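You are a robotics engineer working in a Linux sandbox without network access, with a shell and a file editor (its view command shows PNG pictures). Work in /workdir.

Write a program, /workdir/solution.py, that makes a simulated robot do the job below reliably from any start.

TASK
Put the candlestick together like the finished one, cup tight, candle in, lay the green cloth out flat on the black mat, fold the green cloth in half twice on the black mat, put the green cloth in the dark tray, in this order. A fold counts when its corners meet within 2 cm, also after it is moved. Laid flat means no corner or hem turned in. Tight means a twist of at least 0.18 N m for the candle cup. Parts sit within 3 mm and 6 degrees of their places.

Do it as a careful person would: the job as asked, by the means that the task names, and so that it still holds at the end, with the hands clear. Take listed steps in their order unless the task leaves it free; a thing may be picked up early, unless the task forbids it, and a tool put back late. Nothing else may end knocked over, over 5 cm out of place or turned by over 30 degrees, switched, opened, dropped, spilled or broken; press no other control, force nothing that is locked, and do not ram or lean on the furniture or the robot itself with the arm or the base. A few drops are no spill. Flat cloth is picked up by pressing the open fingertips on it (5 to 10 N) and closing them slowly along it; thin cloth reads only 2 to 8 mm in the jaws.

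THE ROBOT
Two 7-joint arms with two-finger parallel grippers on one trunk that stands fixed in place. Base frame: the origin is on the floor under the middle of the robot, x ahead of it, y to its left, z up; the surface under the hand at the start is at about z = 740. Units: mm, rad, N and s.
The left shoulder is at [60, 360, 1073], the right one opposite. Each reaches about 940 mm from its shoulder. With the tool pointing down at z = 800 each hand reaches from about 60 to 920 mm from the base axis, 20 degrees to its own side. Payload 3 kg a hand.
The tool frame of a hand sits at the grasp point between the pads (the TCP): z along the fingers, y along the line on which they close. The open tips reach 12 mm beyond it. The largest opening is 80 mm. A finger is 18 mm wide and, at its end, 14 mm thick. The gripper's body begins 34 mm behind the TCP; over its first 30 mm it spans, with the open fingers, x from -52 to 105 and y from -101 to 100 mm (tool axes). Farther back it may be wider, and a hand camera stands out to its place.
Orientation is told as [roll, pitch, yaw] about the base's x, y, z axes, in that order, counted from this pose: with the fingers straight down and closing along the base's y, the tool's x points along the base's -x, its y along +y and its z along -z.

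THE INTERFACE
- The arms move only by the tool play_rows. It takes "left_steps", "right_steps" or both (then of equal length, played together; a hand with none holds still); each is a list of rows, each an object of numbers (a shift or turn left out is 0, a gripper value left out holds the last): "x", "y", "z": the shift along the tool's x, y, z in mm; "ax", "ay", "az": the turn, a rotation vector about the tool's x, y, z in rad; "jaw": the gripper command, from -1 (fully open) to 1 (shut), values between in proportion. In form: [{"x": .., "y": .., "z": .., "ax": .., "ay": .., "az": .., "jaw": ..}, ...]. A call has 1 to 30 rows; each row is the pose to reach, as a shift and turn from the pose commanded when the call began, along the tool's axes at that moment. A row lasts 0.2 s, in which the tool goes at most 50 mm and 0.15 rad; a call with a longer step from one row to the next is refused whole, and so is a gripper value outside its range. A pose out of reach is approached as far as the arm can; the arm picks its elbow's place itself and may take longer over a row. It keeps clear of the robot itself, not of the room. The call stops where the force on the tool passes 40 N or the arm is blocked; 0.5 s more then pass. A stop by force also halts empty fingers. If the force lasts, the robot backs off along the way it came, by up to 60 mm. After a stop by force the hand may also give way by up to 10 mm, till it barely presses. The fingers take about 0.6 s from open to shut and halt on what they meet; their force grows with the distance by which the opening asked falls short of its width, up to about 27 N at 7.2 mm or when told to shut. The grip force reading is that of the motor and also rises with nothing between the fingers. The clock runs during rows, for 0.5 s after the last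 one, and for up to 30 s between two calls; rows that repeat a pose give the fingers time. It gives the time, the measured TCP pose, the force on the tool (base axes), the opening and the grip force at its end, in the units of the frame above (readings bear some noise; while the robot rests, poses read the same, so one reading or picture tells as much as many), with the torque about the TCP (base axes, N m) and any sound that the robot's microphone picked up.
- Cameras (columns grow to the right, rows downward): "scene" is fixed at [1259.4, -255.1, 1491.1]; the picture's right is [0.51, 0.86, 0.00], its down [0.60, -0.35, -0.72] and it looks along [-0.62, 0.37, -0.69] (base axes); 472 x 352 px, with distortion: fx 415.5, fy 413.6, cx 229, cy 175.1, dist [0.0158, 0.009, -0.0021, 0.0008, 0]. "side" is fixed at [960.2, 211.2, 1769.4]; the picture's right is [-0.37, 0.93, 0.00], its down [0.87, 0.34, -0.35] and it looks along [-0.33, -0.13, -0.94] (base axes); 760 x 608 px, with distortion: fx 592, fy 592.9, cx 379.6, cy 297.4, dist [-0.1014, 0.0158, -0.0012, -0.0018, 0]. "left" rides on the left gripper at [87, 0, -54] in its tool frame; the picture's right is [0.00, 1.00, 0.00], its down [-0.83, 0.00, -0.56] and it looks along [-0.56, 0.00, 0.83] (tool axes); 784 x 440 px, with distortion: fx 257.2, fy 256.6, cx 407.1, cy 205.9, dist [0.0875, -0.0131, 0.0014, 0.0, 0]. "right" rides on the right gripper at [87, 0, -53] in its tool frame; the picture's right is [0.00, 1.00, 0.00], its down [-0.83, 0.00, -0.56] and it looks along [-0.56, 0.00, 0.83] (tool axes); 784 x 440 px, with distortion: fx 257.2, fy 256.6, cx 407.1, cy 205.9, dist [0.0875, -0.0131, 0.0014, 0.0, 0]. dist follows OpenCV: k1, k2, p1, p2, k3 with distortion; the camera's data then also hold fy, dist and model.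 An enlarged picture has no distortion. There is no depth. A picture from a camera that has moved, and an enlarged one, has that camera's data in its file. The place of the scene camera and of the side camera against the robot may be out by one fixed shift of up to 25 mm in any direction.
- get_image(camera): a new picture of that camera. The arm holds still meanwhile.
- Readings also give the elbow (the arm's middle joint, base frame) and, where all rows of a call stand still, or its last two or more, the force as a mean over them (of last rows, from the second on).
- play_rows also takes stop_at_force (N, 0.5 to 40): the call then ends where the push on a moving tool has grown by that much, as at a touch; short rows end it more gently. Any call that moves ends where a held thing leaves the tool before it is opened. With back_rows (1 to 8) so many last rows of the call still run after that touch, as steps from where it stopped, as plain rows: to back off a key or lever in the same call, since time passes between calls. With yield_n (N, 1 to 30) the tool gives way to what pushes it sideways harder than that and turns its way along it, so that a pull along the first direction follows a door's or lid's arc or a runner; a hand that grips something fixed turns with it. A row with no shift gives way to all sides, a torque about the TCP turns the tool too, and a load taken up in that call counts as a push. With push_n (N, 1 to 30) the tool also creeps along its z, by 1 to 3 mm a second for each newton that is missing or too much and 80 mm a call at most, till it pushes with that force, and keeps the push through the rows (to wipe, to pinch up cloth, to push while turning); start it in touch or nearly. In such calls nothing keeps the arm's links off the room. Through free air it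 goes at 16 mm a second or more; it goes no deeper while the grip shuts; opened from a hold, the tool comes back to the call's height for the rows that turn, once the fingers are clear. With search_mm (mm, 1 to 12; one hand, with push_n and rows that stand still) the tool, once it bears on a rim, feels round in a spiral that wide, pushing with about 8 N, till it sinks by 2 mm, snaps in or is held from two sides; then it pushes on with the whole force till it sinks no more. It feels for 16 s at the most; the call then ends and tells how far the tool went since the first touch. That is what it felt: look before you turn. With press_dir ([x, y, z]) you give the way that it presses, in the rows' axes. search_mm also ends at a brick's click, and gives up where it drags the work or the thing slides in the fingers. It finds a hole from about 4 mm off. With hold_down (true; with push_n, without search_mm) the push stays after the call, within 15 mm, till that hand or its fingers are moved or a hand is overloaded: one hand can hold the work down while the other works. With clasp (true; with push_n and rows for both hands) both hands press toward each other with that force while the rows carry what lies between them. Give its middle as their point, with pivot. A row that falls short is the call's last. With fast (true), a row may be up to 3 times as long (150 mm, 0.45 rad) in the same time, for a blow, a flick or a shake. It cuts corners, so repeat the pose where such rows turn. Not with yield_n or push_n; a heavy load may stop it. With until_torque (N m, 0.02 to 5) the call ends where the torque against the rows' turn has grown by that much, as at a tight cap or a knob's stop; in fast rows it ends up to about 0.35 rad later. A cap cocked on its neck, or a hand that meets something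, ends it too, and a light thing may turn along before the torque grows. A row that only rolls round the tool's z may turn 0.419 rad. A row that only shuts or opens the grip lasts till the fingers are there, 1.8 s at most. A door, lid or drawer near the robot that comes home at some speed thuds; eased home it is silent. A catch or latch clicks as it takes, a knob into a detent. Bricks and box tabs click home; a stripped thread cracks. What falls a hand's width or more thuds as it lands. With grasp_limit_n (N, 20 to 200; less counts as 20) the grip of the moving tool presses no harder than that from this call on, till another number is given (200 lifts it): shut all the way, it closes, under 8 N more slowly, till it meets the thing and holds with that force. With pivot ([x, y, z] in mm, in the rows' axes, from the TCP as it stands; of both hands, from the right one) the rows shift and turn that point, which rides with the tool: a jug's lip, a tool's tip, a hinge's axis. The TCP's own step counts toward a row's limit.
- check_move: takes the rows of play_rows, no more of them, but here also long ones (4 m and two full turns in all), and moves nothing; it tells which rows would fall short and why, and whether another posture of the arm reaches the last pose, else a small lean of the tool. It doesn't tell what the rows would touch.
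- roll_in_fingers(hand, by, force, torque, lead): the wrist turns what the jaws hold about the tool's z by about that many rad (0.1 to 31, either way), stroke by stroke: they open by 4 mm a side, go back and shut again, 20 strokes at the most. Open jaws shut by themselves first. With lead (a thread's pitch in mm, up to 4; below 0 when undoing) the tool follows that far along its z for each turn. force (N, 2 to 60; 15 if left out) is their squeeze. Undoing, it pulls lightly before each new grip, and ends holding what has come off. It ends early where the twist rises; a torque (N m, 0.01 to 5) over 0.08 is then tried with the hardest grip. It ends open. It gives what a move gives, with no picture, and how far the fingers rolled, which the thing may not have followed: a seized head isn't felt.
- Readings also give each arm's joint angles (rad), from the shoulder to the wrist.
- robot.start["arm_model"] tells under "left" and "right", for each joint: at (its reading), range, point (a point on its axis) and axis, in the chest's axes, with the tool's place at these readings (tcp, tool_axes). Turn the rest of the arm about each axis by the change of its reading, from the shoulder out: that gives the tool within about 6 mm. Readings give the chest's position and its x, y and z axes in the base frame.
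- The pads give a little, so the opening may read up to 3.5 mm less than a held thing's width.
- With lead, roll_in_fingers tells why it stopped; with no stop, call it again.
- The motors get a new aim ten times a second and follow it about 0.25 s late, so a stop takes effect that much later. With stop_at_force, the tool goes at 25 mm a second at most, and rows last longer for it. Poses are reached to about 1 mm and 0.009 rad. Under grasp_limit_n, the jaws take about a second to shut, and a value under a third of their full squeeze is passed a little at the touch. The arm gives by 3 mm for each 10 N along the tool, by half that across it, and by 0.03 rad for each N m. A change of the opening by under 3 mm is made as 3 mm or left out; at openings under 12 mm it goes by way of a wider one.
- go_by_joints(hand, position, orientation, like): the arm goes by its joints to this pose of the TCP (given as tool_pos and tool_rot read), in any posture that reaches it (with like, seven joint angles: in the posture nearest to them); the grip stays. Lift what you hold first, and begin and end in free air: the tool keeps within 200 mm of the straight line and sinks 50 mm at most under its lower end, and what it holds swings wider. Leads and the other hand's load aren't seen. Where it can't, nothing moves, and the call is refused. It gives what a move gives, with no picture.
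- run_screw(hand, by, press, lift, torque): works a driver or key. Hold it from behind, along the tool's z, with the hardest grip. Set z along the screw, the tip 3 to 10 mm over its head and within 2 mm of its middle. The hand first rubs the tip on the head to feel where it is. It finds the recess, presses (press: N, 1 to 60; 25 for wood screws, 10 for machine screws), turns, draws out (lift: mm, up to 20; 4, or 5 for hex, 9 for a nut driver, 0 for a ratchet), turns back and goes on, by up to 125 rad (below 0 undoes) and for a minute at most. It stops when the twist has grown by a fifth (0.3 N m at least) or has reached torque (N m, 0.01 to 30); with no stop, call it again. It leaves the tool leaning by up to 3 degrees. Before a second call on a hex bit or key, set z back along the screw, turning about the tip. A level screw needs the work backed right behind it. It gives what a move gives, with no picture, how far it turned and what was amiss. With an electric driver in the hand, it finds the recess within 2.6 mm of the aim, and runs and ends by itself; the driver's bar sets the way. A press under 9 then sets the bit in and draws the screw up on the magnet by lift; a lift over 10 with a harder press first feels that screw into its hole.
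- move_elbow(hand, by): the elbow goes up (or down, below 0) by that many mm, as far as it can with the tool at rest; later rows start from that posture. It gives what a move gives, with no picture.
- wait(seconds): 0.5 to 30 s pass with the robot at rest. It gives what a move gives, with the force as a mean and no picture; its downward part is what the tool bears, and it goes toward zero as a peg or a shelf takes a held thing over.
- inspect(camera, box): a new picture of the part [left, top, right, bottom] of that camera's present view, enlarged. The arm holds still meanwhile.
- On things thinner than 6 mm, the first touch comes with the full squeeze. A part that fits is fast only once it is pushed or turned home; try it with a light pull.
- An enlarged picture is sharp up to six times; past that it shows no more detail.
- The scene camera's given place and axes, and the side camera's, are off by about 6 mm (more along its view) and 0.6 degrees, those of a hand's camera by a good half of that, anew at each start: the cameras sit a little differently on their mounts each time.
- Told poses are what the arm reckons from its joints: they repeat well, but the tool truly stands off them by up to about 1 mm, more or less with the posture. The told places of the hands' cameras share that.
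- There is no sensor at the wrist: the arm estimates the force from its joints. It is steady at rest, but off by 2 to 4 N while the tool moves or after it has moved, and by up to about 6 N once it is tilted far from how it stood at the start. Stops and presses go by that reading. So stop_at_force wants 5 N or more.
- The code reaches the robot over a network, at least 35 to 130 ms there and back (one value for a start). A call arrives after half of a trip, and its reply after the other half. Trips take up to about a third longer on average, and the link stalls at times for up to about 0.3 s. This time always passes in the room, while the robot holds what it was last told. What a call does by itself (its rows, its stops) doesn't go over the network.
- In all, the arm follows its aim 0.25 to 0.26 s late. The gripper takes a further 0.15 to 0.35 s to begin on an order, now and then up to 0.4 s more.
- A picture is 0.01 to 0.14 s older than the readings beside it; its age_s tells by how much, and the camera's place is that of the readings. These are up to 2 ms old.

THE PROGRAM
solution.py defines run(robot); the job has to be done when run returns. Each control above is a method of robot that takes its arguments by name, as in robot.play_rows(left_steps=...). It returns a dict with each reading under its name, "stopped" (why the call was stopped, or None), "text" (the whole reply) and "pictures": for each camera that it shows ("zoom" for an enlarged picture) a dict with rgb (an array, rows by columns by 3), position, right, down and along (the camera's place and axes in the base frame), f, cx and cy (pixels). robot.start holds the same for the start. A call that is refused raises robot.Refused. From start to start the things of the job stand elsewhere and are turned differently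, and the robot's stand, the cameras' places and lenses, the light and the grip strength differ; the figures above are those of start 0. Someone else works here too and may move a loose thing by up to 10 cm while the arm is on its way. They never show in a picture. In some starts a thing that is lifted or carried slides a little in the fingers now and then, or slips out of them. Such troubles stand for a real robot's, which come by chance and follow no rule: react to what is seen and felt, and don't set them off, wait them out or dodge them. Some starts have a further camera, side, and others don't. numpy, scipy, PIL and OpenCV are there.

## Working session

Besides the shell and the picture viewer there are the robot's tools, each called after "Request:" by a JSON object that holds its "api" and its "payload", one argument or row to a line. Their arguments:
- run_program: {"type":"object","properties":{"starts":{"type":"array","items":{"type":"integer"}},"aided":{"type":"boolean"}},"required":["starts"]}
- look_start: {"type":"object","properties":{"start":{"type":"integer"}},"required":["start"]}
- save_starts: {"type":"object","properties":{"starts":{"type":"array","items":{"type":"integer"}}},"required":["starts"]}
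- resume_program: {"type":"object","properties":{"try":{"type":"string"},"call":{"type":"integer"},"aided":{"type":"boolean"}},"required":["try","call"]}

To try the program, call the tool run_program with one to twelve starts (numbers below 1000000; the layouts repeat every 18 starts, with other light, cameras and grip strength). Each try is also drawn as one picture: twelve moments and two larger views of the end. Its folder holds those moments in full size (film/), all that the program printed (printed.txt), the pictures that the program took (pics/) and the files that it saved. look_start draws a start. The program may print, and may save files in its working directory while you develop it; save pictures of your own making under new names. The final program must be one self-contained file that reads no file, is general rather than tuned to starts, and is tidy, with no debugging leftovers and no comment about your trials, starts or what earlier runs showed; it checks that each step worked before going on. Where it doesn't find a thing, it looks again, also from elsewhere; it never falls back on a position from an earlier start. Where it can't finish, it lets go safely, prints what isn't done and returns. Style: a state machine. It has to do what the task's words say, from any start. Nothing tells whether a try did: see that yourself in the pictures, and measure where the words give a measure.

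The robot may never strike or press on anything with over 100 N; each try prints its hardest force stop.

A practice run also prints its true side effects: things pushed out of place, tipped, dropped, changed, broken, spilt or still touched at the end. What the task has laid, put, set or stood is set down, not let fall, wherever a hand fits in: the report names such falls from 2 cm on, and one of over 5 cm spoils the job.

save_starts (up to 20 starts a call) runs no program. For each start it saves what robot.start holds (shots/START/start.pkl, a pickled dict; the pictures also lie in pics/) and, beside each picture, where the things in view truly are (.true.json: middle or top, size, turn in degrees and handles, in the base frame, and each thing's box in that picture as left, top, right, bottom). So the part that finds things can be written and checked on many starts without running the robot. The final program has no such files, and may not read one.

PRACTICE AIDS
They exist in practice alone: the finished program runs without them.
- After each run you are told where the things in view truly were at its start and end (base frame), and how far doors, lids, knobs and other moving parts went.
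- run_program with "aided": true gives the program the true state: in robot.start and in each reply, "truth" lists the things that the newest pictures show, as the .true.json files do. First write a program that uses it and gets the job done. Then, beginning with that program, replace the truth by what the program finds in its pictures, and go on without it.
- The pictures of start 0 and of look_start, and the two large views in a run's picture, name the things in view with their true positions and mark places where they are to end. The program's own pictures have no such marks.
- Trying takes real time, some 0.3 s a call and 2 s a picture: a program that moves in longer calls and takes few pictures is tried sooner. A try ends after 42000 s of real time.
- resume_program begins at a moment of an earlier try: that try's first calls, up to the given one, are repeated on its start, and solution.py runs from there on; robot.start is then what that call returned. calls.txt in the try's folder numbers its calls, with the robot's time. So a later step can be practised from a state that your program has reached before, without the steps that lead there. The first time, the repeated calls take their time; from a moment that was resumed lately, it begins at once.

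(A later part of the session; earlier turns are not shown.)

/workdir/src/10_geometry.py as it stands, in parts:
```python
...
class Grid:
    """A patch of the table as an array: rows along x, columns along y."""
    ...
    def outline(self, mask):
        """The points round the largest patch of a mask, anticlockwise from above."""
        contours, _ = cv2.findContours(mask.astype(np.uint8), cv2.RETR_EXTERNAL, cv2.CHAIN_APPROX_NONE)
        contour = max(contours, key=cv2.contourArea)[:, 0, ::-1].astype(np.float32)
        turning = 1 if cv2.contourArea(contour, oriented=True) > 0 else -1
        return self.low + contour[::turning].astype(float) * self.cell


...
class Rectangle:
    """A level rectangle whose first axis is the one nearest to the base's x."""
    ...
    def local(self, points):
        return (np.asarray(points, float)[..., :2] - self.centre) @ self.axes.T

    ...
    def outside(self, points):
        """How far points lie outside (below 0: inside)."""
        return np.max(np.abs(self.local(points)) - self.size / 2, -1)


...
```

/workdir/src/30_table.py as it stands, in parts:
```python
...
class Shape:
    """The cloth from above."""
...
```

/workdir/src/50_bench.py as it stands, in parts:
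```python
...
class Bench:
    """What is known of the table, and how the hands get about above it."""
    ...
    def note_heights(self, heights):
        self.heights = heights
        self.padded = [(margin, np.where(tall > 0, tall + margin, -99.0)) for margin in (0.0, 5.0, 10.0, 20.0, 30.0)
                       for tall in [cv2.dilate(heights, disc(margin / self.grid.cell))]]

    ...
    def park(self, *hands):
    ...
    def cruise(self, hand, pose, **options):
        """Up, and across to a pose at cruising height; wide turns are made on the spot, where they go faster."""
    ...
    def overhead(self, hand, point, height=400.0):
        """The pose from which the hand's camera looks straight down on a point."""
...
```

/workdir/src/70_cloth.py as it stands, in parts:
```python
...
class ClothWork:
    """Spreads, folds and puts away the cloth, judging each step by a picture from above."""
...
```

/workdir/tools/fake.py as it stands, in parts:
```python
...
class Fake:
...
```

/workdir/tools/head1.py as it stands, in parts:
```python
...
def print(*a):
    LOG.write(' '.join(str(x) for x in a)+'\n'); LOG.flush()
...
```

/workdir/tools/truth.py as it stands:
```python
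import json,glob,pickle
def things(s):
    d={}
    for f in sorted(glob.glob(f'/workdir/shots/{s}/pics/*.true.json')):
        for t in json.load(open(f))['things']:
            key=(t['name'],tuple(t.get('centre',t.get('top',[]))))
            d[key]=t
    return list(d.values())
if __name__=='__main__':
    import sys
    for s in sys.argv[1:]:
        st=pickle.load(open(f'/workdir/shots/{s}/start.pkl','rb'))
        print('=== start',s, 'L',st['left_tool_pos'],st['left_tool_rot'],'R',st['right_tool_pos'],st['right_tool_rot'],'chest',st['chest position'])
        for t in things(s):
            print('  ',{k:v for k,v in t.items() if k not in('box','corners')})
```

```bash
cd /workdir; cat src/70_cloth.py; cat dev/lib.py dev/dbg.py dev/cloth2.py
```

```text
# ---------------------------------------------------------------------------------------------------------------
# The cloth
# ---------------------------------------------------------------------------------------------------------------

@dataclass
class Grip:
    """Where a hand pinches: one fingertip on the cloth, the other just outside its edge."""
    pose: Pose
    inward: np.ndarray
    opening: float
    cost: float


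class ClothWork:
    """Spreads, folds and puts away the cloth, judging each step by a picture from above."""

    OPENING = 44.0
    OUTSIDE = 5.0  # from the outer fingertip to the cloth's edge
    INSET = 14.0  # from the middle of the fingers to the hem beside them
    PRESS = 7.0
    SHUT = 0.0
    GRIP_LIMIT = 200.0
    PIN = False

    def __init__(self, bench):
        self.bench, self.arms = bench, bench.arms
        self.let_go = []  # (place, corner likeness) of what the hands held last
        self.missed = []  # grips that closed on nothing
        self.areas = []
        self.trails = 0

    def look(self, z=None):
        bench = self.bench
        bench.park("left")
        middle = bench.mat.centre
        bench.cruise("right", bench.overhead("right", middle - [15.0, 0.0]), width=80.0)
        z = bench.mat_z + 3.0 if z is None else z
        shape = Shape(self.arms.zoom("right", at(Rectangle(middle, bench.mat.size + 70.0, 0.0).corners(), z)), z, middle)
        if not shape.whole:
            bench.cruise("right", bench.overhead("right", (middle + shape.centre) / 2 - [25.0, 0.0], 470.0))
            shape = Shape(self.arms.look("right"), z, shape.centre)
        return shape

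    # Pinching ----------------------------------------------------------------------------------------------------

    def grips_at(self, hand, middle, inward, opening):
        """The ways in which a hand can close along a direction at a place."""
        bench, grips = self.bench, []
        tips = middle + np.outer([-1, 1], inward) * (opening / 2 + 7.0)
        if not bench.grid.lookup(bench.top, tips, False).all():
            return grips
        for yaw in wrap(angle_of(inward) - math.pi / 2) + math.pi * np.arange(-2, 3):
            outward = way(yaw) * math.copysign(1.0, way(yaw) @ way(heading(hand, middle)))
            for tilt in np.arange(0.0, 0.55, 0.05):
                pose = Pose(at(middle, bench.mat_z + TIP), yaw, tilt * outward)
                if yaw_allowed(hand, pose) and reach_left(hand, pose) > 5.0:
                    pose = bench.resting(pose, opening, bench.mat_z)
                    if bench.room_for(hand, pose, opening) >= 5.0:
                        again = sum(norm(old.pose.point - pose.point) < 35.0 and old.inward @ inward > 0.9
                                    for old in self.missed)
                        grips.append(Grip(pose, inward, opening, tilt + 0.5 * again))
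                    break
        return grips

    def grips_on(self, hand, shape, tip):
        """Pinches at a tip.  They close along the threads, for a fold across them can leave a kink."""
        start = tip.point + self.INSET * math.sqrt(2) * tip.inward
        opening = self.OPENING + min(16.0, 8.0 * sum(norm(old.pose.point[:2] - start) < 40.0 for old in self.missed))
        grips = []
        for angle in shape.weave(start) + math.pi / 2 * np.arange(4):
            inward = way(angle)
            if inward @ tip.inward > 0.4:
                edge = next((d for d in range(1, 36) if not shape.covers(start - d * inward)), 36)
                middle = start + (opening / 2 - edge - self.OUTSIDE) * inward
                if shape.covers(middle + (opening / 2 + 5.0) * inward):
                    grips += self.grips_at(hand, middle, inward, opening)
        return grips

    def approach(self, grips):
        """The way to the grips: one hand after the other at cruising height, then down together."""
        above = {hand: self.bench.aloft(hand, grip.pose.point, grip.pose.yaw) for hand, grip in grips.items()}
        down = {hand: [grip.pose.moved(UP * 80.0), grip.pose.moved(UP * 14.0)] for hand, grip in grips.items()}
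        return above, down

    def can_reach(self, grips, then=()):
        above, down = self.approach(grips)
        arms, bench = self.arms, self.bench
        if len(grips) == 2:
            turned = bench.parking("left", above["left"].yaw)
            paths = {"left": [arms.aim["left"], turned, above["left"]], "right": [above["right"]] * 3}
        elif "left" in grips:
            paths = {"left": [arms.aim["left"], above["left"]], "right": [bench.parking("right")] * 2}
            down["right"] = [bench.parking("right")] * 2
        else:
            paths = {"right": [above["right"]]}
        return arms.can_follow({hand: path + down[hand] + [poses[hand] for poses in then]
                                for hand, path in paths.items()})

    def pinch(self, grips):
        """Press the open fingertips on the cloth, close them slowly along it and lift a little."""
        arms, bench = self.arms, self.bench
        above, down = self.approach(grips)
        if "right" not in grips:
            bench.park("right")
        for hand in sorted(grips, reverse=True):
            bench.cruise(hand, above[hand], width=grips[hand].opening)
        if arms.follow(down) or arms.fell_short:
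            raise Setback("the way down to the cloth was blocked")
        arms.follow({hand: [grip.pose.moved(UP * 4.0)] for hand, grip in grips.items()}, step=10.0)
        shares = [0.0] * 4 + ([0.1, 0.2, 0.3, 0.4, 0.5, 0.6, 0.7, 1.0, 1.0, 1.0] if self.PIN else [0.25, 0.5, 1.0])
        arms.play({hand: [arms.aim[hand].moved(at(self.PIN * share * grip.opening / 2 * grip.inward, 0.0)) for share in shares]
                   for hand, grip in grips.items()},
                  {hand: [max(self.SHUT, (1 - share) * grip.opening) for share in shares] for hand, grip in grips.items()},
                  push_n=self.PRESS, grasp_limit_n=self.GRIP_LIMIT)
        arms.jaws(self.SHUT, *grips)
        arms.follow({hand: [arms.aim[hand].moved(UP * 25.0)] for hand in grips}, step=13.0)
        empty = [grip for hand, grip in grips.items() if not self.holds(hand)]
        if empty:
            self.missed += empty
            self.release(grips)
            raise Setback("the fingers closed on nothing")
        self.missed = []

    def holds(self, hand):
        return 0.4 < self.arms.width(hand) < 25.0

    def release(self, hands, z=None, hover=4.0, away=None):
        """Set down what the hands hold, open them and lift them off."""
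        arms, bench = self.arms, self.bench
        z = bench.mat_z if z is None else z
        arms.follow({hand: [bench.resting(arms.aim[hand], 60.0, z, hover)] for hand in hands}, step=12.0)
        arms.jaws(56.0, *hands)
        aside = np.zeros(3) if away is None else at(away, 0.0)
        arms.follow({hand: [arms.aim[hand].moved(aside + UP * 8.0), arms.aim[hand].moved(aside + UP * 50.0)]
                     for hand in hands}, step=20.0)
        bench.rise(*hands)

    def carry(self, paths, step=30.0):
        stopped = self.arms.follow(paths, step=step)
        if not all(self.holds(hand) for hand in paths):
            raise Setback("the cloth slipped out of the fingers")
        if stopped:
            stopped = self.arms.follow({hand: path[-1:] for hand, path in paths.items()}, step=step)
        if stopped or not all(self.holds(hand) for hand in paths):
            raise Setback("the hands were stopped while they carried the cloth")

    def reaching(self, hand, point, yaw):
        """The pose nearest to upright at a point, or as near to the point as the arm gets."""
        point = np.array(point, float)
        while (pose := within_reach(hand, point, yaw, most=0.95)) is None:
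            point[0] -= 4.0
        return pose

    # Spreading ---------------------------------------------------------------------------------------------------

    def trail(self, hand):
        """Let the cloth hang from one hand, then draw it across the mat so that its lowest corner trails."""
        bench, here = self.bench, self.arms.aim[hand]
        ends = {"left": [(-175, -150), (65, 135)], "right": [(-165, 175), (25, -125)]}[hand]
        start, end = bench.mat.centre + np.array(ends, float)
        low, high = np.array(YAW_RANGE[hand]) + sorted((heading(hand, start), heading(hand, end)), reverse=True)
        yaw = float(np.clip(here.yaw, low, high))
        way_points = [at(here.point, bench.mat_z + 220.0), at(start, bench.mat_z + 400.0)]
        self.carry({hand: [self.reaching(hand, point, yaw) for point in way_points]}, 44.0)
        way_points = [at(start + 0.25 * (end - start), bench.mat_z + 340.0), at(end, bench.mat_z + 40.0)]
        self.carry({hand: [self.reaching(hand, point, yaw) for point in way_points]})
        self.release([hand], hover=10.0)
        return end

    def shake_out(self, shape, tips):
        """With one hand, from a true corner if one shows, else from the tip that hung lowest."""
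        origin = self.let_go[0][0] if self.let_go else shape.centre
        reach = max(norm(tip.point - origin) for tip in tips)
        choices = [(grip.cost - 1.5 * max(tip.likeness - 0.4, 0) - norm(tip.point - origin) / reach
                    + (0.3 if hand == "right" else 0.0) + 0.02 * abs(grip.pose.yaw - self.arms.aim[hand].yaw),
                    hand, grip, tip) for tip in tips for hand in HANDS for grip in self.grips_on(hand, shape, tip)]
        depth = ndimage.distance_transform_edt(shape.mask & (self.bench.mat.outside(shape.grid.xy) < 0))
        middle = shape.grid.xy[np.unravel_index(np.argmax(depth), depth.shape)]
        choices += [(0.2 + grip.cost, hand, grip, Tip(middle, np.eye(2), 0.0)) for hand in HANDS for turn in (0, 1)
                    for grip in self.grips_at(hand, middle, way(shape.weave(middle) + turn * math.pi / 2), 64.0)]
        for _, hand, grip, tip in sorted(choices, key=lambda choice: choice[0])[:10]:
            if self.can_reach({hand: grip}):
                self.pinch({hand: grip})
                self.let_go = [(self.trail(hand), tip.likeness)]
                return
        raise Setback("no part of the cloth can be pinched")

    def line(self, x, height, span, yaws):
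        """Both hands side by side over the mat."""
        middle = self.bench.mat.centre[1] - 12.0 + max(0.0, span - 290.0) / 4
        poses = {hand: self.reaching(hand, (x, middle + side * span / 2, self.bench.mat_z + height), yaws[hand])
                 for hand, side in zip(HANDS, (1, -1))}
        x = min(pose.point[0] for pose in poses.values())
        return {hand: self.reaching(hand, (x, *pose.point[1:]), pose.yaw) for hand, pose in poses.items()}

    def carry_both(self, lines, step=30.0):
        self.carry({hand: [poses[hand] for poses in lines] for hand in HANDS}, step)

    def hanging(self, grips):
        """The yaws and the span with which both hands first hold up the cloth."""
        across = (grips["left"].pose.point - grips["right"].pose.point)[:2]
        turn = wrap(math.pi / 2 - angle_of(across))
        return {hand: grip.pose.yaw + turn for hand, grip in grips.items()}, norm(across) - 8.0

    def pair_up(self, shape, pairs):
        """Grips for both hands on the best pair of tips that they can take together; the pairs come with a cost."""
        options = functools.cache(lambda hand, k: self.grips_on(hand, shape, tips[k]))
        tips = [tip for _, left, right in pairs for tip in (left, right)]
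        number = {id(tip): k for k, tip in enumerate(tips)}
        choices = []
        for cost, left, right in sorted(pairs, key=lambda pair: pair[0])[:8]:
            across = unit(left.point - right.point)
            for both in itertools.product(options("left", number[id(left)]), options("right", number[id(right)])):
                askew = sum(0.15 * abs(grip.inward @ across) - 0.05 * side * grip.pose.axes[:2, 0] @ across
                            for grip, side in zip(both, (1, -1)))
                choices.append((cost + askew + both[0].cost + both[1].cost, dict(zip(HANDS, both)), (left, right)))
        asked = 0
        for _, grips, chosen in sorted(choices, key=lambda choice: choice[0]):
            yaws, span = self.hanging(grips)
            lines = [self.line(self.bench.mat.centre[0] + x, 330.0, span, yaws) for x in (-150.0, 60.0)]
            opening = max(grip.opening for grip in grips.values())
            if (all(yaw_allowed(hand, pose) for poses in lines for hand, pose in poses.items())
                    and gap_between_hands({hand: grip.pose for hand, grip in grips.items()}, opening) > 18.0
                    and gap_between_hands(lines[0], 0.0) > 18.0):
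                if self.can_reach(grips, lines[:1]):
                    return grips, chosen
                asked += 1
                if asked > 10:
                    break
        return None, None

    def stretch(self, x, span, most, yaws):
        """Move the hands apart till the cloth between them is taut.  Tells the span that leaves it just slack."""
        arms = self.arms
        for _ in range(4):
            poses = self.line(x, 330.0, most, yaws)
            stopped = arms.follow({hand: [poses[hand]] for hand in HANDS}, step=5.0, stop_at_force=5.0)
            if not all(self.holds(hand) for hand in HANDS):
                raise Setback("the cloth slipped out of the fingers")
            span = arms.pose("left").point[1] - arms.pose("right").point[1]
            if not stopped:
                return span
            if arms.force("right")[1] - arms.force("left")[1] > 3.0:
                break
        return span - 6.0

    def spread(self, grips, tips):
        """Hold the cloth up with both hands, stretch it and lay it down.

        Two corners of one hem are laid down toward the robot, which leaves the cloth flat.  Anything else is laid
        down away from it, so that the two corners that hung free come to lie within reach."""
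        arms, bench = self.arms, self.bench
        middle = bench.mat.centre[0]
        self.pinch(grips)
        yaws, span = self.hanging(grips)
        lifted = {hand: self.reaching(hand, at(grip.pose.point, bench.mat_z + 170.0), grip.pose.yaw)
                  for hand, grip in grips.items()}
        self.carry_both([lifted, self.line(middle - 100.0, 330.0, span, yaws)], 40.0)
        span = self.stretch(middle - 100.0, span, CLOTH_SIDE + 50.0, yaws)
        hem = min(tip.likeness for tip in tips) > 0.55 and abs(span - (CLOTH_SIDE - 2 * self.INSET)) < 22.0
        if hem:
            end = middle - CLOTH_SIDE / 2 + 15.0
            self.carry_both([self.line(end + 275.0, 310.0, span, yaws)], 40.0)
            self.carry_both([self.line(end + x, height, span, yaws) for x, height in ((235, 255), (35, 45), (0, 22))])
            self.release(HANDS, away=(-12.0, 0.0))
        else:
            stops = ((-175, 310), (-135, 250), (95, 45))
            self.carry_both([self.line(middle + x, height, span, yaws) for x, height in stops])
            self.release(HANDS, hover=8.0)
        self.let_go = [(arms.aim[hand].point[:2], tip.likeness) for hand, tip in zip(HANDS, tips)]

    def lies_flat(self, shape):
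        """A full square with all four corners out, inside the mat."""
        square = Rectangle.around(shape.outline)
        tips = [tip.point for tip in shape.tips()]
        return (np.all(np.abs(square.size - CLOTH_SIDE) < 16.0) and shape.area > 0.955 * CLOTH_SIDE ** 2
                and all(min(norm(tip - corner) for tip in tips) < 16.0 for corner in square.corners())
                and self.bench.mat.outside(shape.outline).max() < 2.0)

    def open_further(self, shape):
        """One step toward a flat cloth."""
        tips = shape.tips()
        share = shape.area / CLOTH_SIDE ** 2
        self.areas.append(share)

        def worth(tip):
            return max([tip.likeness] + [0.75 * was for place, was in self.let_go if norm(place - tip.point) < 50.0])

        pairs = []
        for left, right in itertools.permutations(tips, 2):
            across = left.point - right.point
            if across[1] > 0.3 * norm(across) and norm(across) > 160.0 and max(worth(left), worth(right)) > 0.45:
                misfit = max(0.0, CLOTH_SIDE - norm(across)) / 250.0 + 0.8 * (norm(across) > CLOTH_SIDE + 35.0)
                pairs.append((misfit - worth(left) - worth(right), left, right))
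        stalled = len(self.areas) > 2 and share < 0.75 and share < max(self.areas[-3:-1]) + 0.03
        if share > 0.3 and not stalled and self.trails >= self.FIRST_TRAILS:
            grips, chosen = self.pair_up(shape, pairs)
            if grips:
                return self.spread(grips, chosen)
        self.areas = []
        self.shake_out(shape, tips)
        self.trails += 1

    FIRST_TRAILS = 1

    def put_down(self):
        """After a setback: whatever a hand still holds is laid on the mat."""
        holding = [hand for hand in HANDS if self.holds(hand)]
        high = [hand for hand in holding if self.arms.aim[hand].point[2] > self.bench.mat_z + 70.0]
        if len(holding) == 1 and high:
            self.bench.park(*(hand for hand in HANDS if hand not in holding))
            self.let_go = [(self.trail(holding[0]), 0.0)]
        elif holding:
            self.release(holding, hover=15.0)

    # Folding -----------------------------------------------------------------------------------------------------

    def corner_seen_by(self, hand, expected):
        """The corner of the lying cloth near a place, as the hand's own camera shows it."""
        z = self.bench.mat_z + 2.0
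        shape = Shape(self.arms.zoom(hand, at(expected, z) + box_corners((-70, 70), (-70, 70), (0,))), z, expected)
        tips = [tip.point for tip in shape.tips(2.1) if norm(tip.point - expected) < 60.0]
        return min(tips, key=lambda tip: norm(tip - expected)) if tips else None

    STYLE = "over"

    def fold_first(self, shape):
        """Both hands bring the near corners onto the far ones."""
        arms, bench = self.arms, self.bench
        square = Rectangle.around(shape.outline)
        tips = shape.tips()
        near_right, _, _, near_left = (min(tips, key=lambda tip: norm(tip.point - c)) for c in square.corners())
        grips, _ = self.pair_up(shape, [(0.0, near_left, near_right)])
        if not grips:
            raise Setback("the near corners cannot be pinched")
        self.pinch(grips)
        yaws, span = self.hanging(grips)
        span += 5.0
        bite = grips["left"].opening - self.OUTSIDE - 5.0
        free = CLOTH_SIDE - bite
        middle = bench.mat.centre[0]
        if self.STYLE == "over":
            far = middle + 20.0
            self.carry_both([self.line(far - free + 8.0, 60.0, span, yaws)])
            top = self.line(far - CLOTH_SIDE / 2 - 10.0, free - CLOTH_SIDE / 2 + 2.0, span, yaws)
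            self.carry_both([top], 20.0)
            edge, sign = far, 1.0
        else:
            edge, sign = middle - 150.0, -1.0
            self.carry_both([self.line(edge + 20.0, 310.0, span, yaws), self.line(edge - 10.0, 290.0, span, yaws)], 40.0)
            self.carry_both([self.line(edge + 35.0, 235.0, span, yaws)])
            top = self.line(edge + CLOTH_SIDE / 2 + 5.0, free - CLOTH_SIDE / 2 + 10.0, span, yaws)
            self.carry_both([top], 20.0)
        ends = {}
        for hand, side in zip(HANDS, (1, -1)):
            expected = np.array([edge, top[hand].point[1] + side * self.INSET])
            seen = self.corner_seen_by(hand, expected)
            ends[hand] = (expected if seen is None else seen) - [sign * bite, side * self.INSET]
        across = unit(ends["left"] - ends["right"])
        between = (ends["left"] + ends["right"]) / 2
        ends = {hand: between + side * span / 2 * across for hand, side in zip(HANDS, (1, -1))}
        self.carry({hand: [self.reaching(hand, at(ends[hand] - [sign * back, 0.0], bench.mat_z + height), yaws[hand])
                           for back, height in ((25.0, 55.0), (0.0, 24.0))] for hand in HANDS}, 15.0)
        self.release(HANDS, hover=6.0, away=(sign * 15.0, 0.0))

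    def edge_grip(self, shape, inward, opening):
        """The left hand's grip in the middle of the edge from which this direction leads in."""
        middle = shape.centre
        edge = next(d for d in range(400) if not shape.covers(middle - d * inward))
        grips = self.grips_at("left", middle + (opening / 2 - edge - self.OUTSIDE) * inward, inward, opening)
        for grip in sorted(grips, key=lambda grip: grip.cost + 0.1 * abs(grip.pose.yaw)):
            if self.can_reach({"left": grip}):
                return grip
        raise Setback("the cloth's edge cannot be pinched")

    def fold_second(self, shape):
        """The left hand brings the left end of the folded cloth onto its right end."""
        strip = Rectangle.around(shape.outline)
        inward = -strip.axes[1]
        grip = self.edge_grip(shape, inward, self.OPENING)
        self.pinch({"left": grip})
        bite = grip.opening - self.OUTSIDE - 5.0
        start = self.arms.aim["left"].point[:2]
        end = shape.centre + (strip.size[1] / 2 - bite) * inward
        rise = strip.size[1] / 2 - bite
        stops = ((0.15, 0.5), (0.45, 1.0), (0.6, 0.9), (0.88, 0.5), (1.0, 0.25))
        self.carry({"left": [self.reaching("left", at(start + share * (end - start), self.bench.mat_z + 4.0 + height * rise),
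                                           grip.pose.yaw) for share, height in stops]}, 15.0)
        self.release(["left"], hover=10.0, away=15.0 * inward)

    def stow(self, shape):
        """The left hand takes the packet by its last fold and lays it in the tray."""
        bench = self.bench
        packet = Rectangle.around(shape.outline)
        grip = self.edge_grip(shape, -packet.axes[1], self.OPENING + 12.0)
        self.pinch({"left": grip})
        yaw = grip.pose.yaw + bench.tray.yaw - packet.yaw
        floor = bench.table_z + 5.0
        length = packet.size[1]
        lifted = at(grip.pose.point[:2] + 0.55 * length * grip.inward, bench.mat_z + length)
        self.carry({"left": [self.reaching("left", lifted, grip.pose.yaw),
                             self.reaching("left", at(lifted, bench.mat_z + length + 50.0), yaw)]}, 20.0)
        stops = ((-length / 2 + 5.0, length + 50.0), (-length / 2 + 5.0, length + 5.0), (-length / 2 + 40.0, length - 45.0),
                 (length / 2 - 40.0, 45.0), (length / 2 - 25.0, 30.0))
        for part, step in ((stops[:1], 30.0), (stops[1:], 15.0)):
            self.carry({"left": [self.reaching("left", at(bench.tray.place([0.0, y]), floor + height), yaw)
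                                 for y, height in part]}, step)
        self.release(["left"], z=floor, hover=8.0)


import time as _time, sys as _sys, traceback as _tb
STARTS=[[546.9, 179.5, 1081.0], [503.3, 237.9, 984.0], [531.1, 264.3, 994.3], [599.8, 357.1, 1027.2], [628.7, 208.8, 1005.8], [649.5, 241.4, 1083.2], [544.0, 266.3, 1034.1], [646.2, 227.4, 1089.8], [591.4, 168.0, 984.3], [476.9, 203.0, 1015.7], [470.5, 206.8, 1028.1], [578.8, 224.2, 1091.5], [488.5, 215.4, 990.8], [652.1, 199.1, 1008.7], [555.9, 170.2, 1036.3], [479.8, 198.8, 1085.2], [625.7, 274.0, 1054.8], [611.1, 245.1, 990.0]]
def which(robot): return int(np.argmin(np.linalg.norm(np.array(STARTS)-robot.start['left_tool_pos'],axis=1)))
np.set_printoptions(suppress=True,precision=1,linewidth=200)
_T0=_time.time()
def log(*a):
    with open('log.txt','a') as f: print(*a,file=f)
class Spy:
    def __init__(s,robot):
        s.r=robot; s.start=robot.start; s.Refused=robot.Refused; s.n=0; s.truth={}; s.clock=0; s.note(robot.start)
    def note(s,r):
        if r.get('truth'): s.truth={t['name']:t for t in r['truth']}
    def __getattr__(s,name):
        f=getattr(s.r,name)
        def g(**k):
            s.n+=1; r=f(**k); s.note(r); s.clock=r.get('clock',s.clock)
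            opts={a:b for a,b in k.items() if not a.endswith('_steps')}
            line=f'  #{s.n} {name} {opts} t={s.clock} rt={_time.time()-_T0:.0f}'
            for h in HANDS:
                if h+'_steps' in k: line+=f" |{h[0]} n{len(k[h+'_steps'])} {r[h+'_tool_pos']} {r[h+'_tool_rot']} F{r[h+'_ft_force']} T{r[h+'_torque']} w{r[h+'_width']} g{r[h+'_gripper_force']}"
            extra=[l for l in r['text'].split('\n') if l and not l.startswith(('clock','left_','right_','chest','left joints','right joints'))]
            if name not in('get_image','inspect') and extra: line+=' >> '+' / '.join(extra)[:400]
            log(line); return r
        return g
def resumed(robot):
    spy=Spy(robot)
    if not all(h in robot.start.get('pictures',{}) for h in HANDS):
        pics={h:spy.get_image(camera=h)['pictures'][h] for h in HANDS}
        spy.start=dict(robot.start,pictures=pics)
    return spy
_shots=[0]
def top_picture(spy,view,shape,label,z):
    t=spy.truth.get('green cloth',{}); L=CLOTH_SIDE
    log(label,'area',round(shape.area/L/L,2),'truth',t.get('own_corners'),t.get('lies_open'))
    im=np.ascontiguousarray(view.sample(at(shape.grid.xy,z)))
    px=lambda p:tuple(int(q) for q in (np.asarray(p)[:2]-shape.grid.low)[::-1])
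    tips=shape.tips()
    for p in tips: cv2.circle(im,px(p.point),7,(255,0,0))
    for p in t.get('own_corners',[]): cv2.drawMarker(im,px(p),(255,0,255),cv2.MARKER_TILTED_CROSS,7)
    im=np.ascontiguousarray(im[::-1,::-1][110:-110,110:-110])
    for p in tips:
        if p.likeness>0.4: u,v=px(p.point); cv2.putText(im,f'{p.likeness*10:.0f}',(549-u+6,549-v+6),0,0.6,(255,255,0),2)
    cv2.putText(im,f"{label} {shape.area/L/L:.2f} {t.get('lies_open')} #{spy.n}",(3,20),0,0.7,(255,255,0),2)
    _shots[0]+=1; cv2.imwrite(f'top_{_shots[0]:02d}.png',im[:,:,::-1])
def watch_cloth(spy):
    init=Shape.__init__
    def keep(self,view,z,around): self.view=view; self.z=z; init(self,view,z,around)
    Shape.__init__=keep
    def wrapm(name,after):
        f=getattr(ClothWork,name)
        def g(self,*a,**k):
            log('>',name,*[x for x in a if isinstance(x,(str,float))]); r=f(self,*a,**k); after(self,a,r); return r
        setattr(ClothWork,name,g)
    wrapm('look',lambda s,a,r: top_picture(spy,r.view,r,getattr(s,'label',''),r.z))
    wrapm('pinch',lambda s,a,r: log('pinched',{h:(s.arms.width(h),g.pose.point[:2],g.inward,round(g.pose.yaw,1)) for h,g in a[0].items()}))
    wrapm('stretch',lambda s,a,r: log('span',round(a[1]),'->',round(r)))
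    wrapm('corner_seen_by',lambda s,a,r: log('corner',a,r,spy.truth.get('green cloth',{}).get('own_corners'),s.arms.aim[a[0]].point))
    for n in ('spread','trail','fold_first','fold_second','stow'): wrapm(n,lambda s,a,r,n=n: setattr(s,'label',n))
def quick_survey(b):
    a=b.arms
    views=[a.view(a.reading['pictures'][h],h) for h in HANDS]
    b.mat=find_mat(views,b.table_z); c=b.mat.centre
    b.park('left','right')
    for p in [b.overhead('left',c+[-15,20]),Pose(at(c+[-60,230],1060),-1.57)]:
        b.cruise('left',p); views.append(a.look('left'))
    b.park('left')
    for p in [Pose(at(c+[-130,-130],1060),0),Pose(at(c+[-20,-170],1060),1.57),b.overhead('right',c+[-15,-20])]:
        b.cruise('right',p); views.append(a.look('right'))
    b.mat,a.camera_error=fit_mat_and_cameras(views,b.mat,b.table_z)
    log('mat',b.mat,{h:np.r_[e[:3],e[3:]*1000] for h,e in a.camera_error.items()})
    b.tray=Rectangle(c+[-5,310],np.array([225.,225]),0)
    o=b.tray.outside(b.grid.xy); b.note_heights(np.where((o<0)&(o>-8),25.0,0.0)); b.top=b.grid.xy[...,0]>560
def clear_foot(b,spy,foot):
    a=b.arms; S=np.array([612.,b.mat.centre[1]-435]); y=0.3
    b.cruise('right',Pose(at(foot,1060),y),width=30); a.move('right',Pose(at(foot,866),y)); a.jaws(0,'right')
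    a.move('right',Pose(at(foot,1000),y),Pose(at(S,1000),y),Pose(at(S,872),y),step=30); a.move('right',Pose(at(S,866),y),step=3); a.jaws(40,'right'); b.rise('right')
    b.standing['foot']=[(S,46,26),(S,4,141)]
def run(robot):
    k=which(robot); spy=Spy(robot); b=Bench(spy); watch_cloth(spy); w=ClothWork(b)
    w.STYLE=['over','drape'][k%2]; w.FIRST_TRAILS=1+k//2%2; w.OPENING=[44.,38.,44.][k%3]
    if k%3==2: w.GRIP_LIMIT=20.
    log('V',w.STYLE,w.FIRST_TRAILS,w.OPENING,w.GRIP_LIMIT)
    try:
        foot=np.array(spy.truth['candlestick foot']['centre'][:2])
        quick_survey(b); clear_foot(b,spy,foot)
        stage=0; n=0
        while stage<4 and n<11 and _time.time()-_T0<3000:
            n+=1
            try:
                s=w.look()
                if stage==0:
                    if w.lies_flat(s) or (n>5 and s.area>0.93*CLOTH_SIDE**2): stage=1; n=min(n,6)
                    else: w.open_further(s); continue
                w.PIN=stage>1 and k//4%2==0
                [0,w.fold_first,w.fold_second,w.stow][stage](s); stage+=1
            except Setback as e:
                log('SETBACK',e); w.label='setback'; w.put_down()
        if stage==4:
            b.cruise('left',b.overhead('left',b.tray.centre),width=80); v=b.arms.zoom('left',at(b.tray.corners(),745)); top_picture(spy,v,Shape(v,750,b.tray.centre),'tray',750)
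        else: w.look()
    except Exception:
        log(_tb.format_exc()); print(_tb.format_exc()[-200:])
```

```bash
cd /workdir; cat tools/fake.py tools/off.py tools/build.py tools/tops.py tools/lg.py; ls runs; ls runs/* | head -60
```

```text
# a kinematic stand-in for the robot, to catch plain bugs offline
exec(open('/workdir/tools/off.py').read())
class Fake:
    class Refused(Exception): pass
    def __init__(s,k):
        s.start=dict(start(k)); s.r={a:b for a,b in s.start.items() if a!='pictures'}; s.n=0; s.t=0; s.pics=[]
        s.P={h:Pose(s.r[h+'_tool_pos'],0) for h in HANDS}; s.held=2.5
    def play_rows(s,**k):
        s.n+=1; s.r=dict(s.r,stopped=None,text='')
        for h in HANDS:
            rows=k.get(h+'_steps')
            if not rows: continue
            assert 1<=len(rows)<=30; P0=s.P[h]; prev=P0; pv=np.zeros(3)
            for r in rows:
                d=np.array([r[a] for a in 'xyz']); w=np.array([r[a] for a in('ax','ay','az')])
                P=Pose.from_axes(P0.place(d),P0.axes@Rotation.from_rotvec(w).as_matrix(),prev.yaw)
                ang=norm(Rotation.from_matrix(prev.axes.T@P.axes).as_rotvec()); step=norm(P.point-prev.point)
                assert step<=50 and ang<=(0.419 if step<1e-6 else 0.15),(step,ang)
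                if reach_left(h,P)<0 or not -0.25+YAW_RANGE[h][0]<P.yaw-heading(h,P.point)<YAW_RANGE[h][1]+0.25: print('   reach!',h,P.point,round(P.yaw,2),P.lean,round(reach_left(h,P)))
                prev=P
                if 'jaw' in r: s.r[h+'_width']=max(s.held,40*(1-r['jaw']))
            s.P[h]=P; s.r[h+'_tool_pos']=list(P.point); s.r[h+'_tool_rot']=list(Rotation.from_matrix(P.axes@FINGERS_DOWN).as_euler('xyz'))
            j=P.yaw-heading(h,P.point); s.r[h+'_joint angles']=[0]*6+[j if h=='left' else -j]
        s.t+=0.6+0.2*len(rows or k.get('left_steps')); return s.r
    def check_move(s,**k):
        assert all(len(v)<=30 for v in k.values()); return {'text':''}
    def wait(s,seconds): return s.r
# offline helpers: exec the modules
import glob,pickle,json,sys,os
import numpy as np,cv2
sys.path.insert(0,'/workdir/tools')
from truth import things
for f in sorted(glob.glob('/workdir/src/*.py')): exec(compile(open(f).read(),f,'exec'))
np.set_printoptions(suppress=True,precision=2,linewidth=200)
def start(s): return pickle.load(open(f'/workdir/shots/{s}/start.pkl','rb'))
def loadview(path,camera=None):
    c=json.load(open(path.replace('.png','.json'))); c['rgb']=cv2.imread(path)[:,:,::-1]
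    return View(c,camera or os.path.basename(path)[4:-4])
def show(a): return np.ascontiguousarray(a[::-1,::-1])
def tile(ims,cols,path='/workdir/view/a.png',labels=None):
    ims=[np.ascontiguousarray(np.dstack([i]*3) if i.ndim==2 else i).astype(np.uint8) for i in ims]
    H=max(i.shape[0] for i in ims); W=max(i.shape[1] for i in ims)
    ims=[np.pad(i,((0,H-i.shape[0]),(0,W-i.shape[1]),(0,0))) for i in ims]
    for i,l in zip(ims,labels or []): cv2.putText(i,str(l),(3,13),0,0.42,(255,255,0),1)
    ims+=[ims[0]*0]*(-len(ims)%cols)
    cv2.imwrite(path,np.vstack([np.hstack(ims[i:i+cols]) for i in range(0,len(ims),cols)])[:,:,::-1])
import re
def cam_errors(run):
    l=[x for x in open(f'/workdir/runs/{run}/log.txt') if x.startswith('mat')][0]
    e=re.findall(r"'(left|right)': array\(\[([^\]]*)\]",l) or re.findall(r"'(left|right)': \(\[([^\]]*)\]",l)
    return {h:np.array([float(x) for x in v.split(',')])*[1,1,1,1e-3,1e-3,1e-3] for h,v in e}
def cloth_views(run):
    E=cam_errors(run); out=[]
    zs=[f for f in sorted(glob.glob(f'/workdir/runs/{run}/pics/*zoom.png')) if json.load(open(f.replace('.png','.json')))['position'][2]<1300]
    ls=[x for x in open(f'/workdir/runs/{run}/log.txt') if ' area ' in x]
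    for f,l in zip(zs,ls):
        out.append((l.split()[0],loadview(f,'right').correct(E['right']),np.array(eval(l[l.index('[['):l.index(']]')+2])),float(l.split()[-1])))
    return out
import sys,glob
parts=sorted(glob.glob('/workdir/src/*.py'))+[f'/workdir/dev/{a}.py' for a in sys.argv[1:]]
s=''.join(open(p).read().rstrip('\n')+'\n\n\n' for p in parts).rstrip('\n')+'\n'
compile(s,'solution.py','exec')
open('/workdir/solution.py','w').write(s); print(len(s.split('\n')),'lines')
import sys,glob,cv2,numpy as np
run=sys.argv[1]; w=int(sys.argv[2]); ks=sys.argv[3:]
rows=[]
for k in ks:
    ims=[cv2.resize(cv2.imread(f),(w,w),interpolation=cv2.INTER_AREA) for f in sorted(glob.glob(f'/workdir/runs/{run}_start{k}/top_*.png'))]
    if ims: cv2.putText(ims[0],str(k),(3,w-6),0,0.7,(0,255,255),2); rows.append(np.hstack(ims))
W=max(r.shape[1] for r in rows)
cv2.imwrite('/workdir/view/a.png',np.vstack([np.pad(r,((0,0),(0,W-r.shape[1]),(0,0))) for r in rows]))
import sys,re
# lg.py run start from to
f=f'/workdir/runs/{sys.argv[1]}_start{sys.argv[2]}/log.txt'; a,b=int(sys.argv[3]),int(sys.argv[4]); n=0; W=int(sys.argv[5]) if len(sys.argv)>5 else 260
for l in open(f):
    m=re.match(r'  #(\d+)',l)
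    if m: n=int(m[1])
    if a<=n<=b:
        l=l.replace('play_rows ','').replace('{} ','').replace(', ',',').replace("'",'').replace('the force on the tool','F')
        l=re.sub(r' T\[[^\]]*\]| rt=\d+','',l); l=re.sub(r'(\.\d\d)\d+',r'\1',l); l=l.replace('the commanded pose is now the measured','')
        print(l.strip()[:W])
002_start0
003_start0
003_start2
004_start0
005_start0
005_start1
005_start2
005_start4
005_start5
005_start6
006_start16
006_start2
006_start4
006_start5
006_start7
006_start8
007_start0
007_start1
007_start10
007_start11
007_start2
007_start3
007_start4
007_start5
007_start6
007_start7
007_start8
007_start9
008_start8
runs/002_start0:
calls.txt
film
film.png
pics
printed.txt
solution.py

runs/003_start0:
calls.txt
film
film.png
pics
printed.txt
solution.py

runs/003_start2:
calls.txt
film
film.png
pics
printed.txt
solution.py

runs/004_start0:
calls.txt
film
film.png
pics
printed.txt
solution.py

runs/005_start0:
calls.txt
film
film.png
pics
printed.txt
solution.py

runs/005_start1:
calls.txt
film
film.png
pics
printed.txt
solution.py

runs/005_start2:
calls.txt
film
film.png
pics
printed.txt
solution.py

runs/005_start4:
calls.txt
film
film.png
```

```bash
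cd /workdir; cat > /tmp/t1.py <<'EOF'
exec(open('/workdir/tools/fake.py').read())
r=Fake(0); b=Bench(r); w=ClothWork(b)
c=np.array([760.,90]); b.mat=Rectangle(c,np.array([360.,360]),0); b.tray=Rectangle(c+[-5,310],np.array([225.,225]),0)
o=b.tray.outside(b.grid.xy); b.note_heights(np.where((o<0)&(o>-8),25.0,0.0)); b.top=b.grid.xy[...,0]>560
def fake_shape(rect):
    s=Shape.__new__(Shape); s.grid=Grid(c-330,c+330,1.0); s.mask=rect.outside(s.grid.xy)<0; s.shown=np.ones_like(s.mask)
    s.outline=s.grid.outline(s.mask); s.area=float(s.mask.sum()); s.centre=s.grid.xy[s.mask].mean(0); s.stripes=s.mask&(rect.local(s.grid.xy)[...,0]%48<9); return s
for cx in (707.,690,830):
  for f,rect in ((w.fold_second,Rectangle(np.array([cx,80.]),np.array([146.,292]),0.03)),(w.stow,Rectangle(np.array([cx,5.]),np.array([146.,146]),0.03))):
    b.park('left'); b.cruise('right',b.overhead('right',c))
    try: f(fake_shape(rect)); print(f.__name__,'ok',r.n,r.t)
    except Setback as e: print(f.__name__,e)
EOF
python /tmp/t1.py && python tools/build.py lib dbg cloth2
```

```text
fold_second ok 15 27.400000000000002
stow ok 31 59.199999999999996
fold_second ok 45 84.79999999999998
stow ok 61 116.59999999999997
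fold_second ok 75 142.8
stow ok 91 175.40000000000003
1350 lines
```

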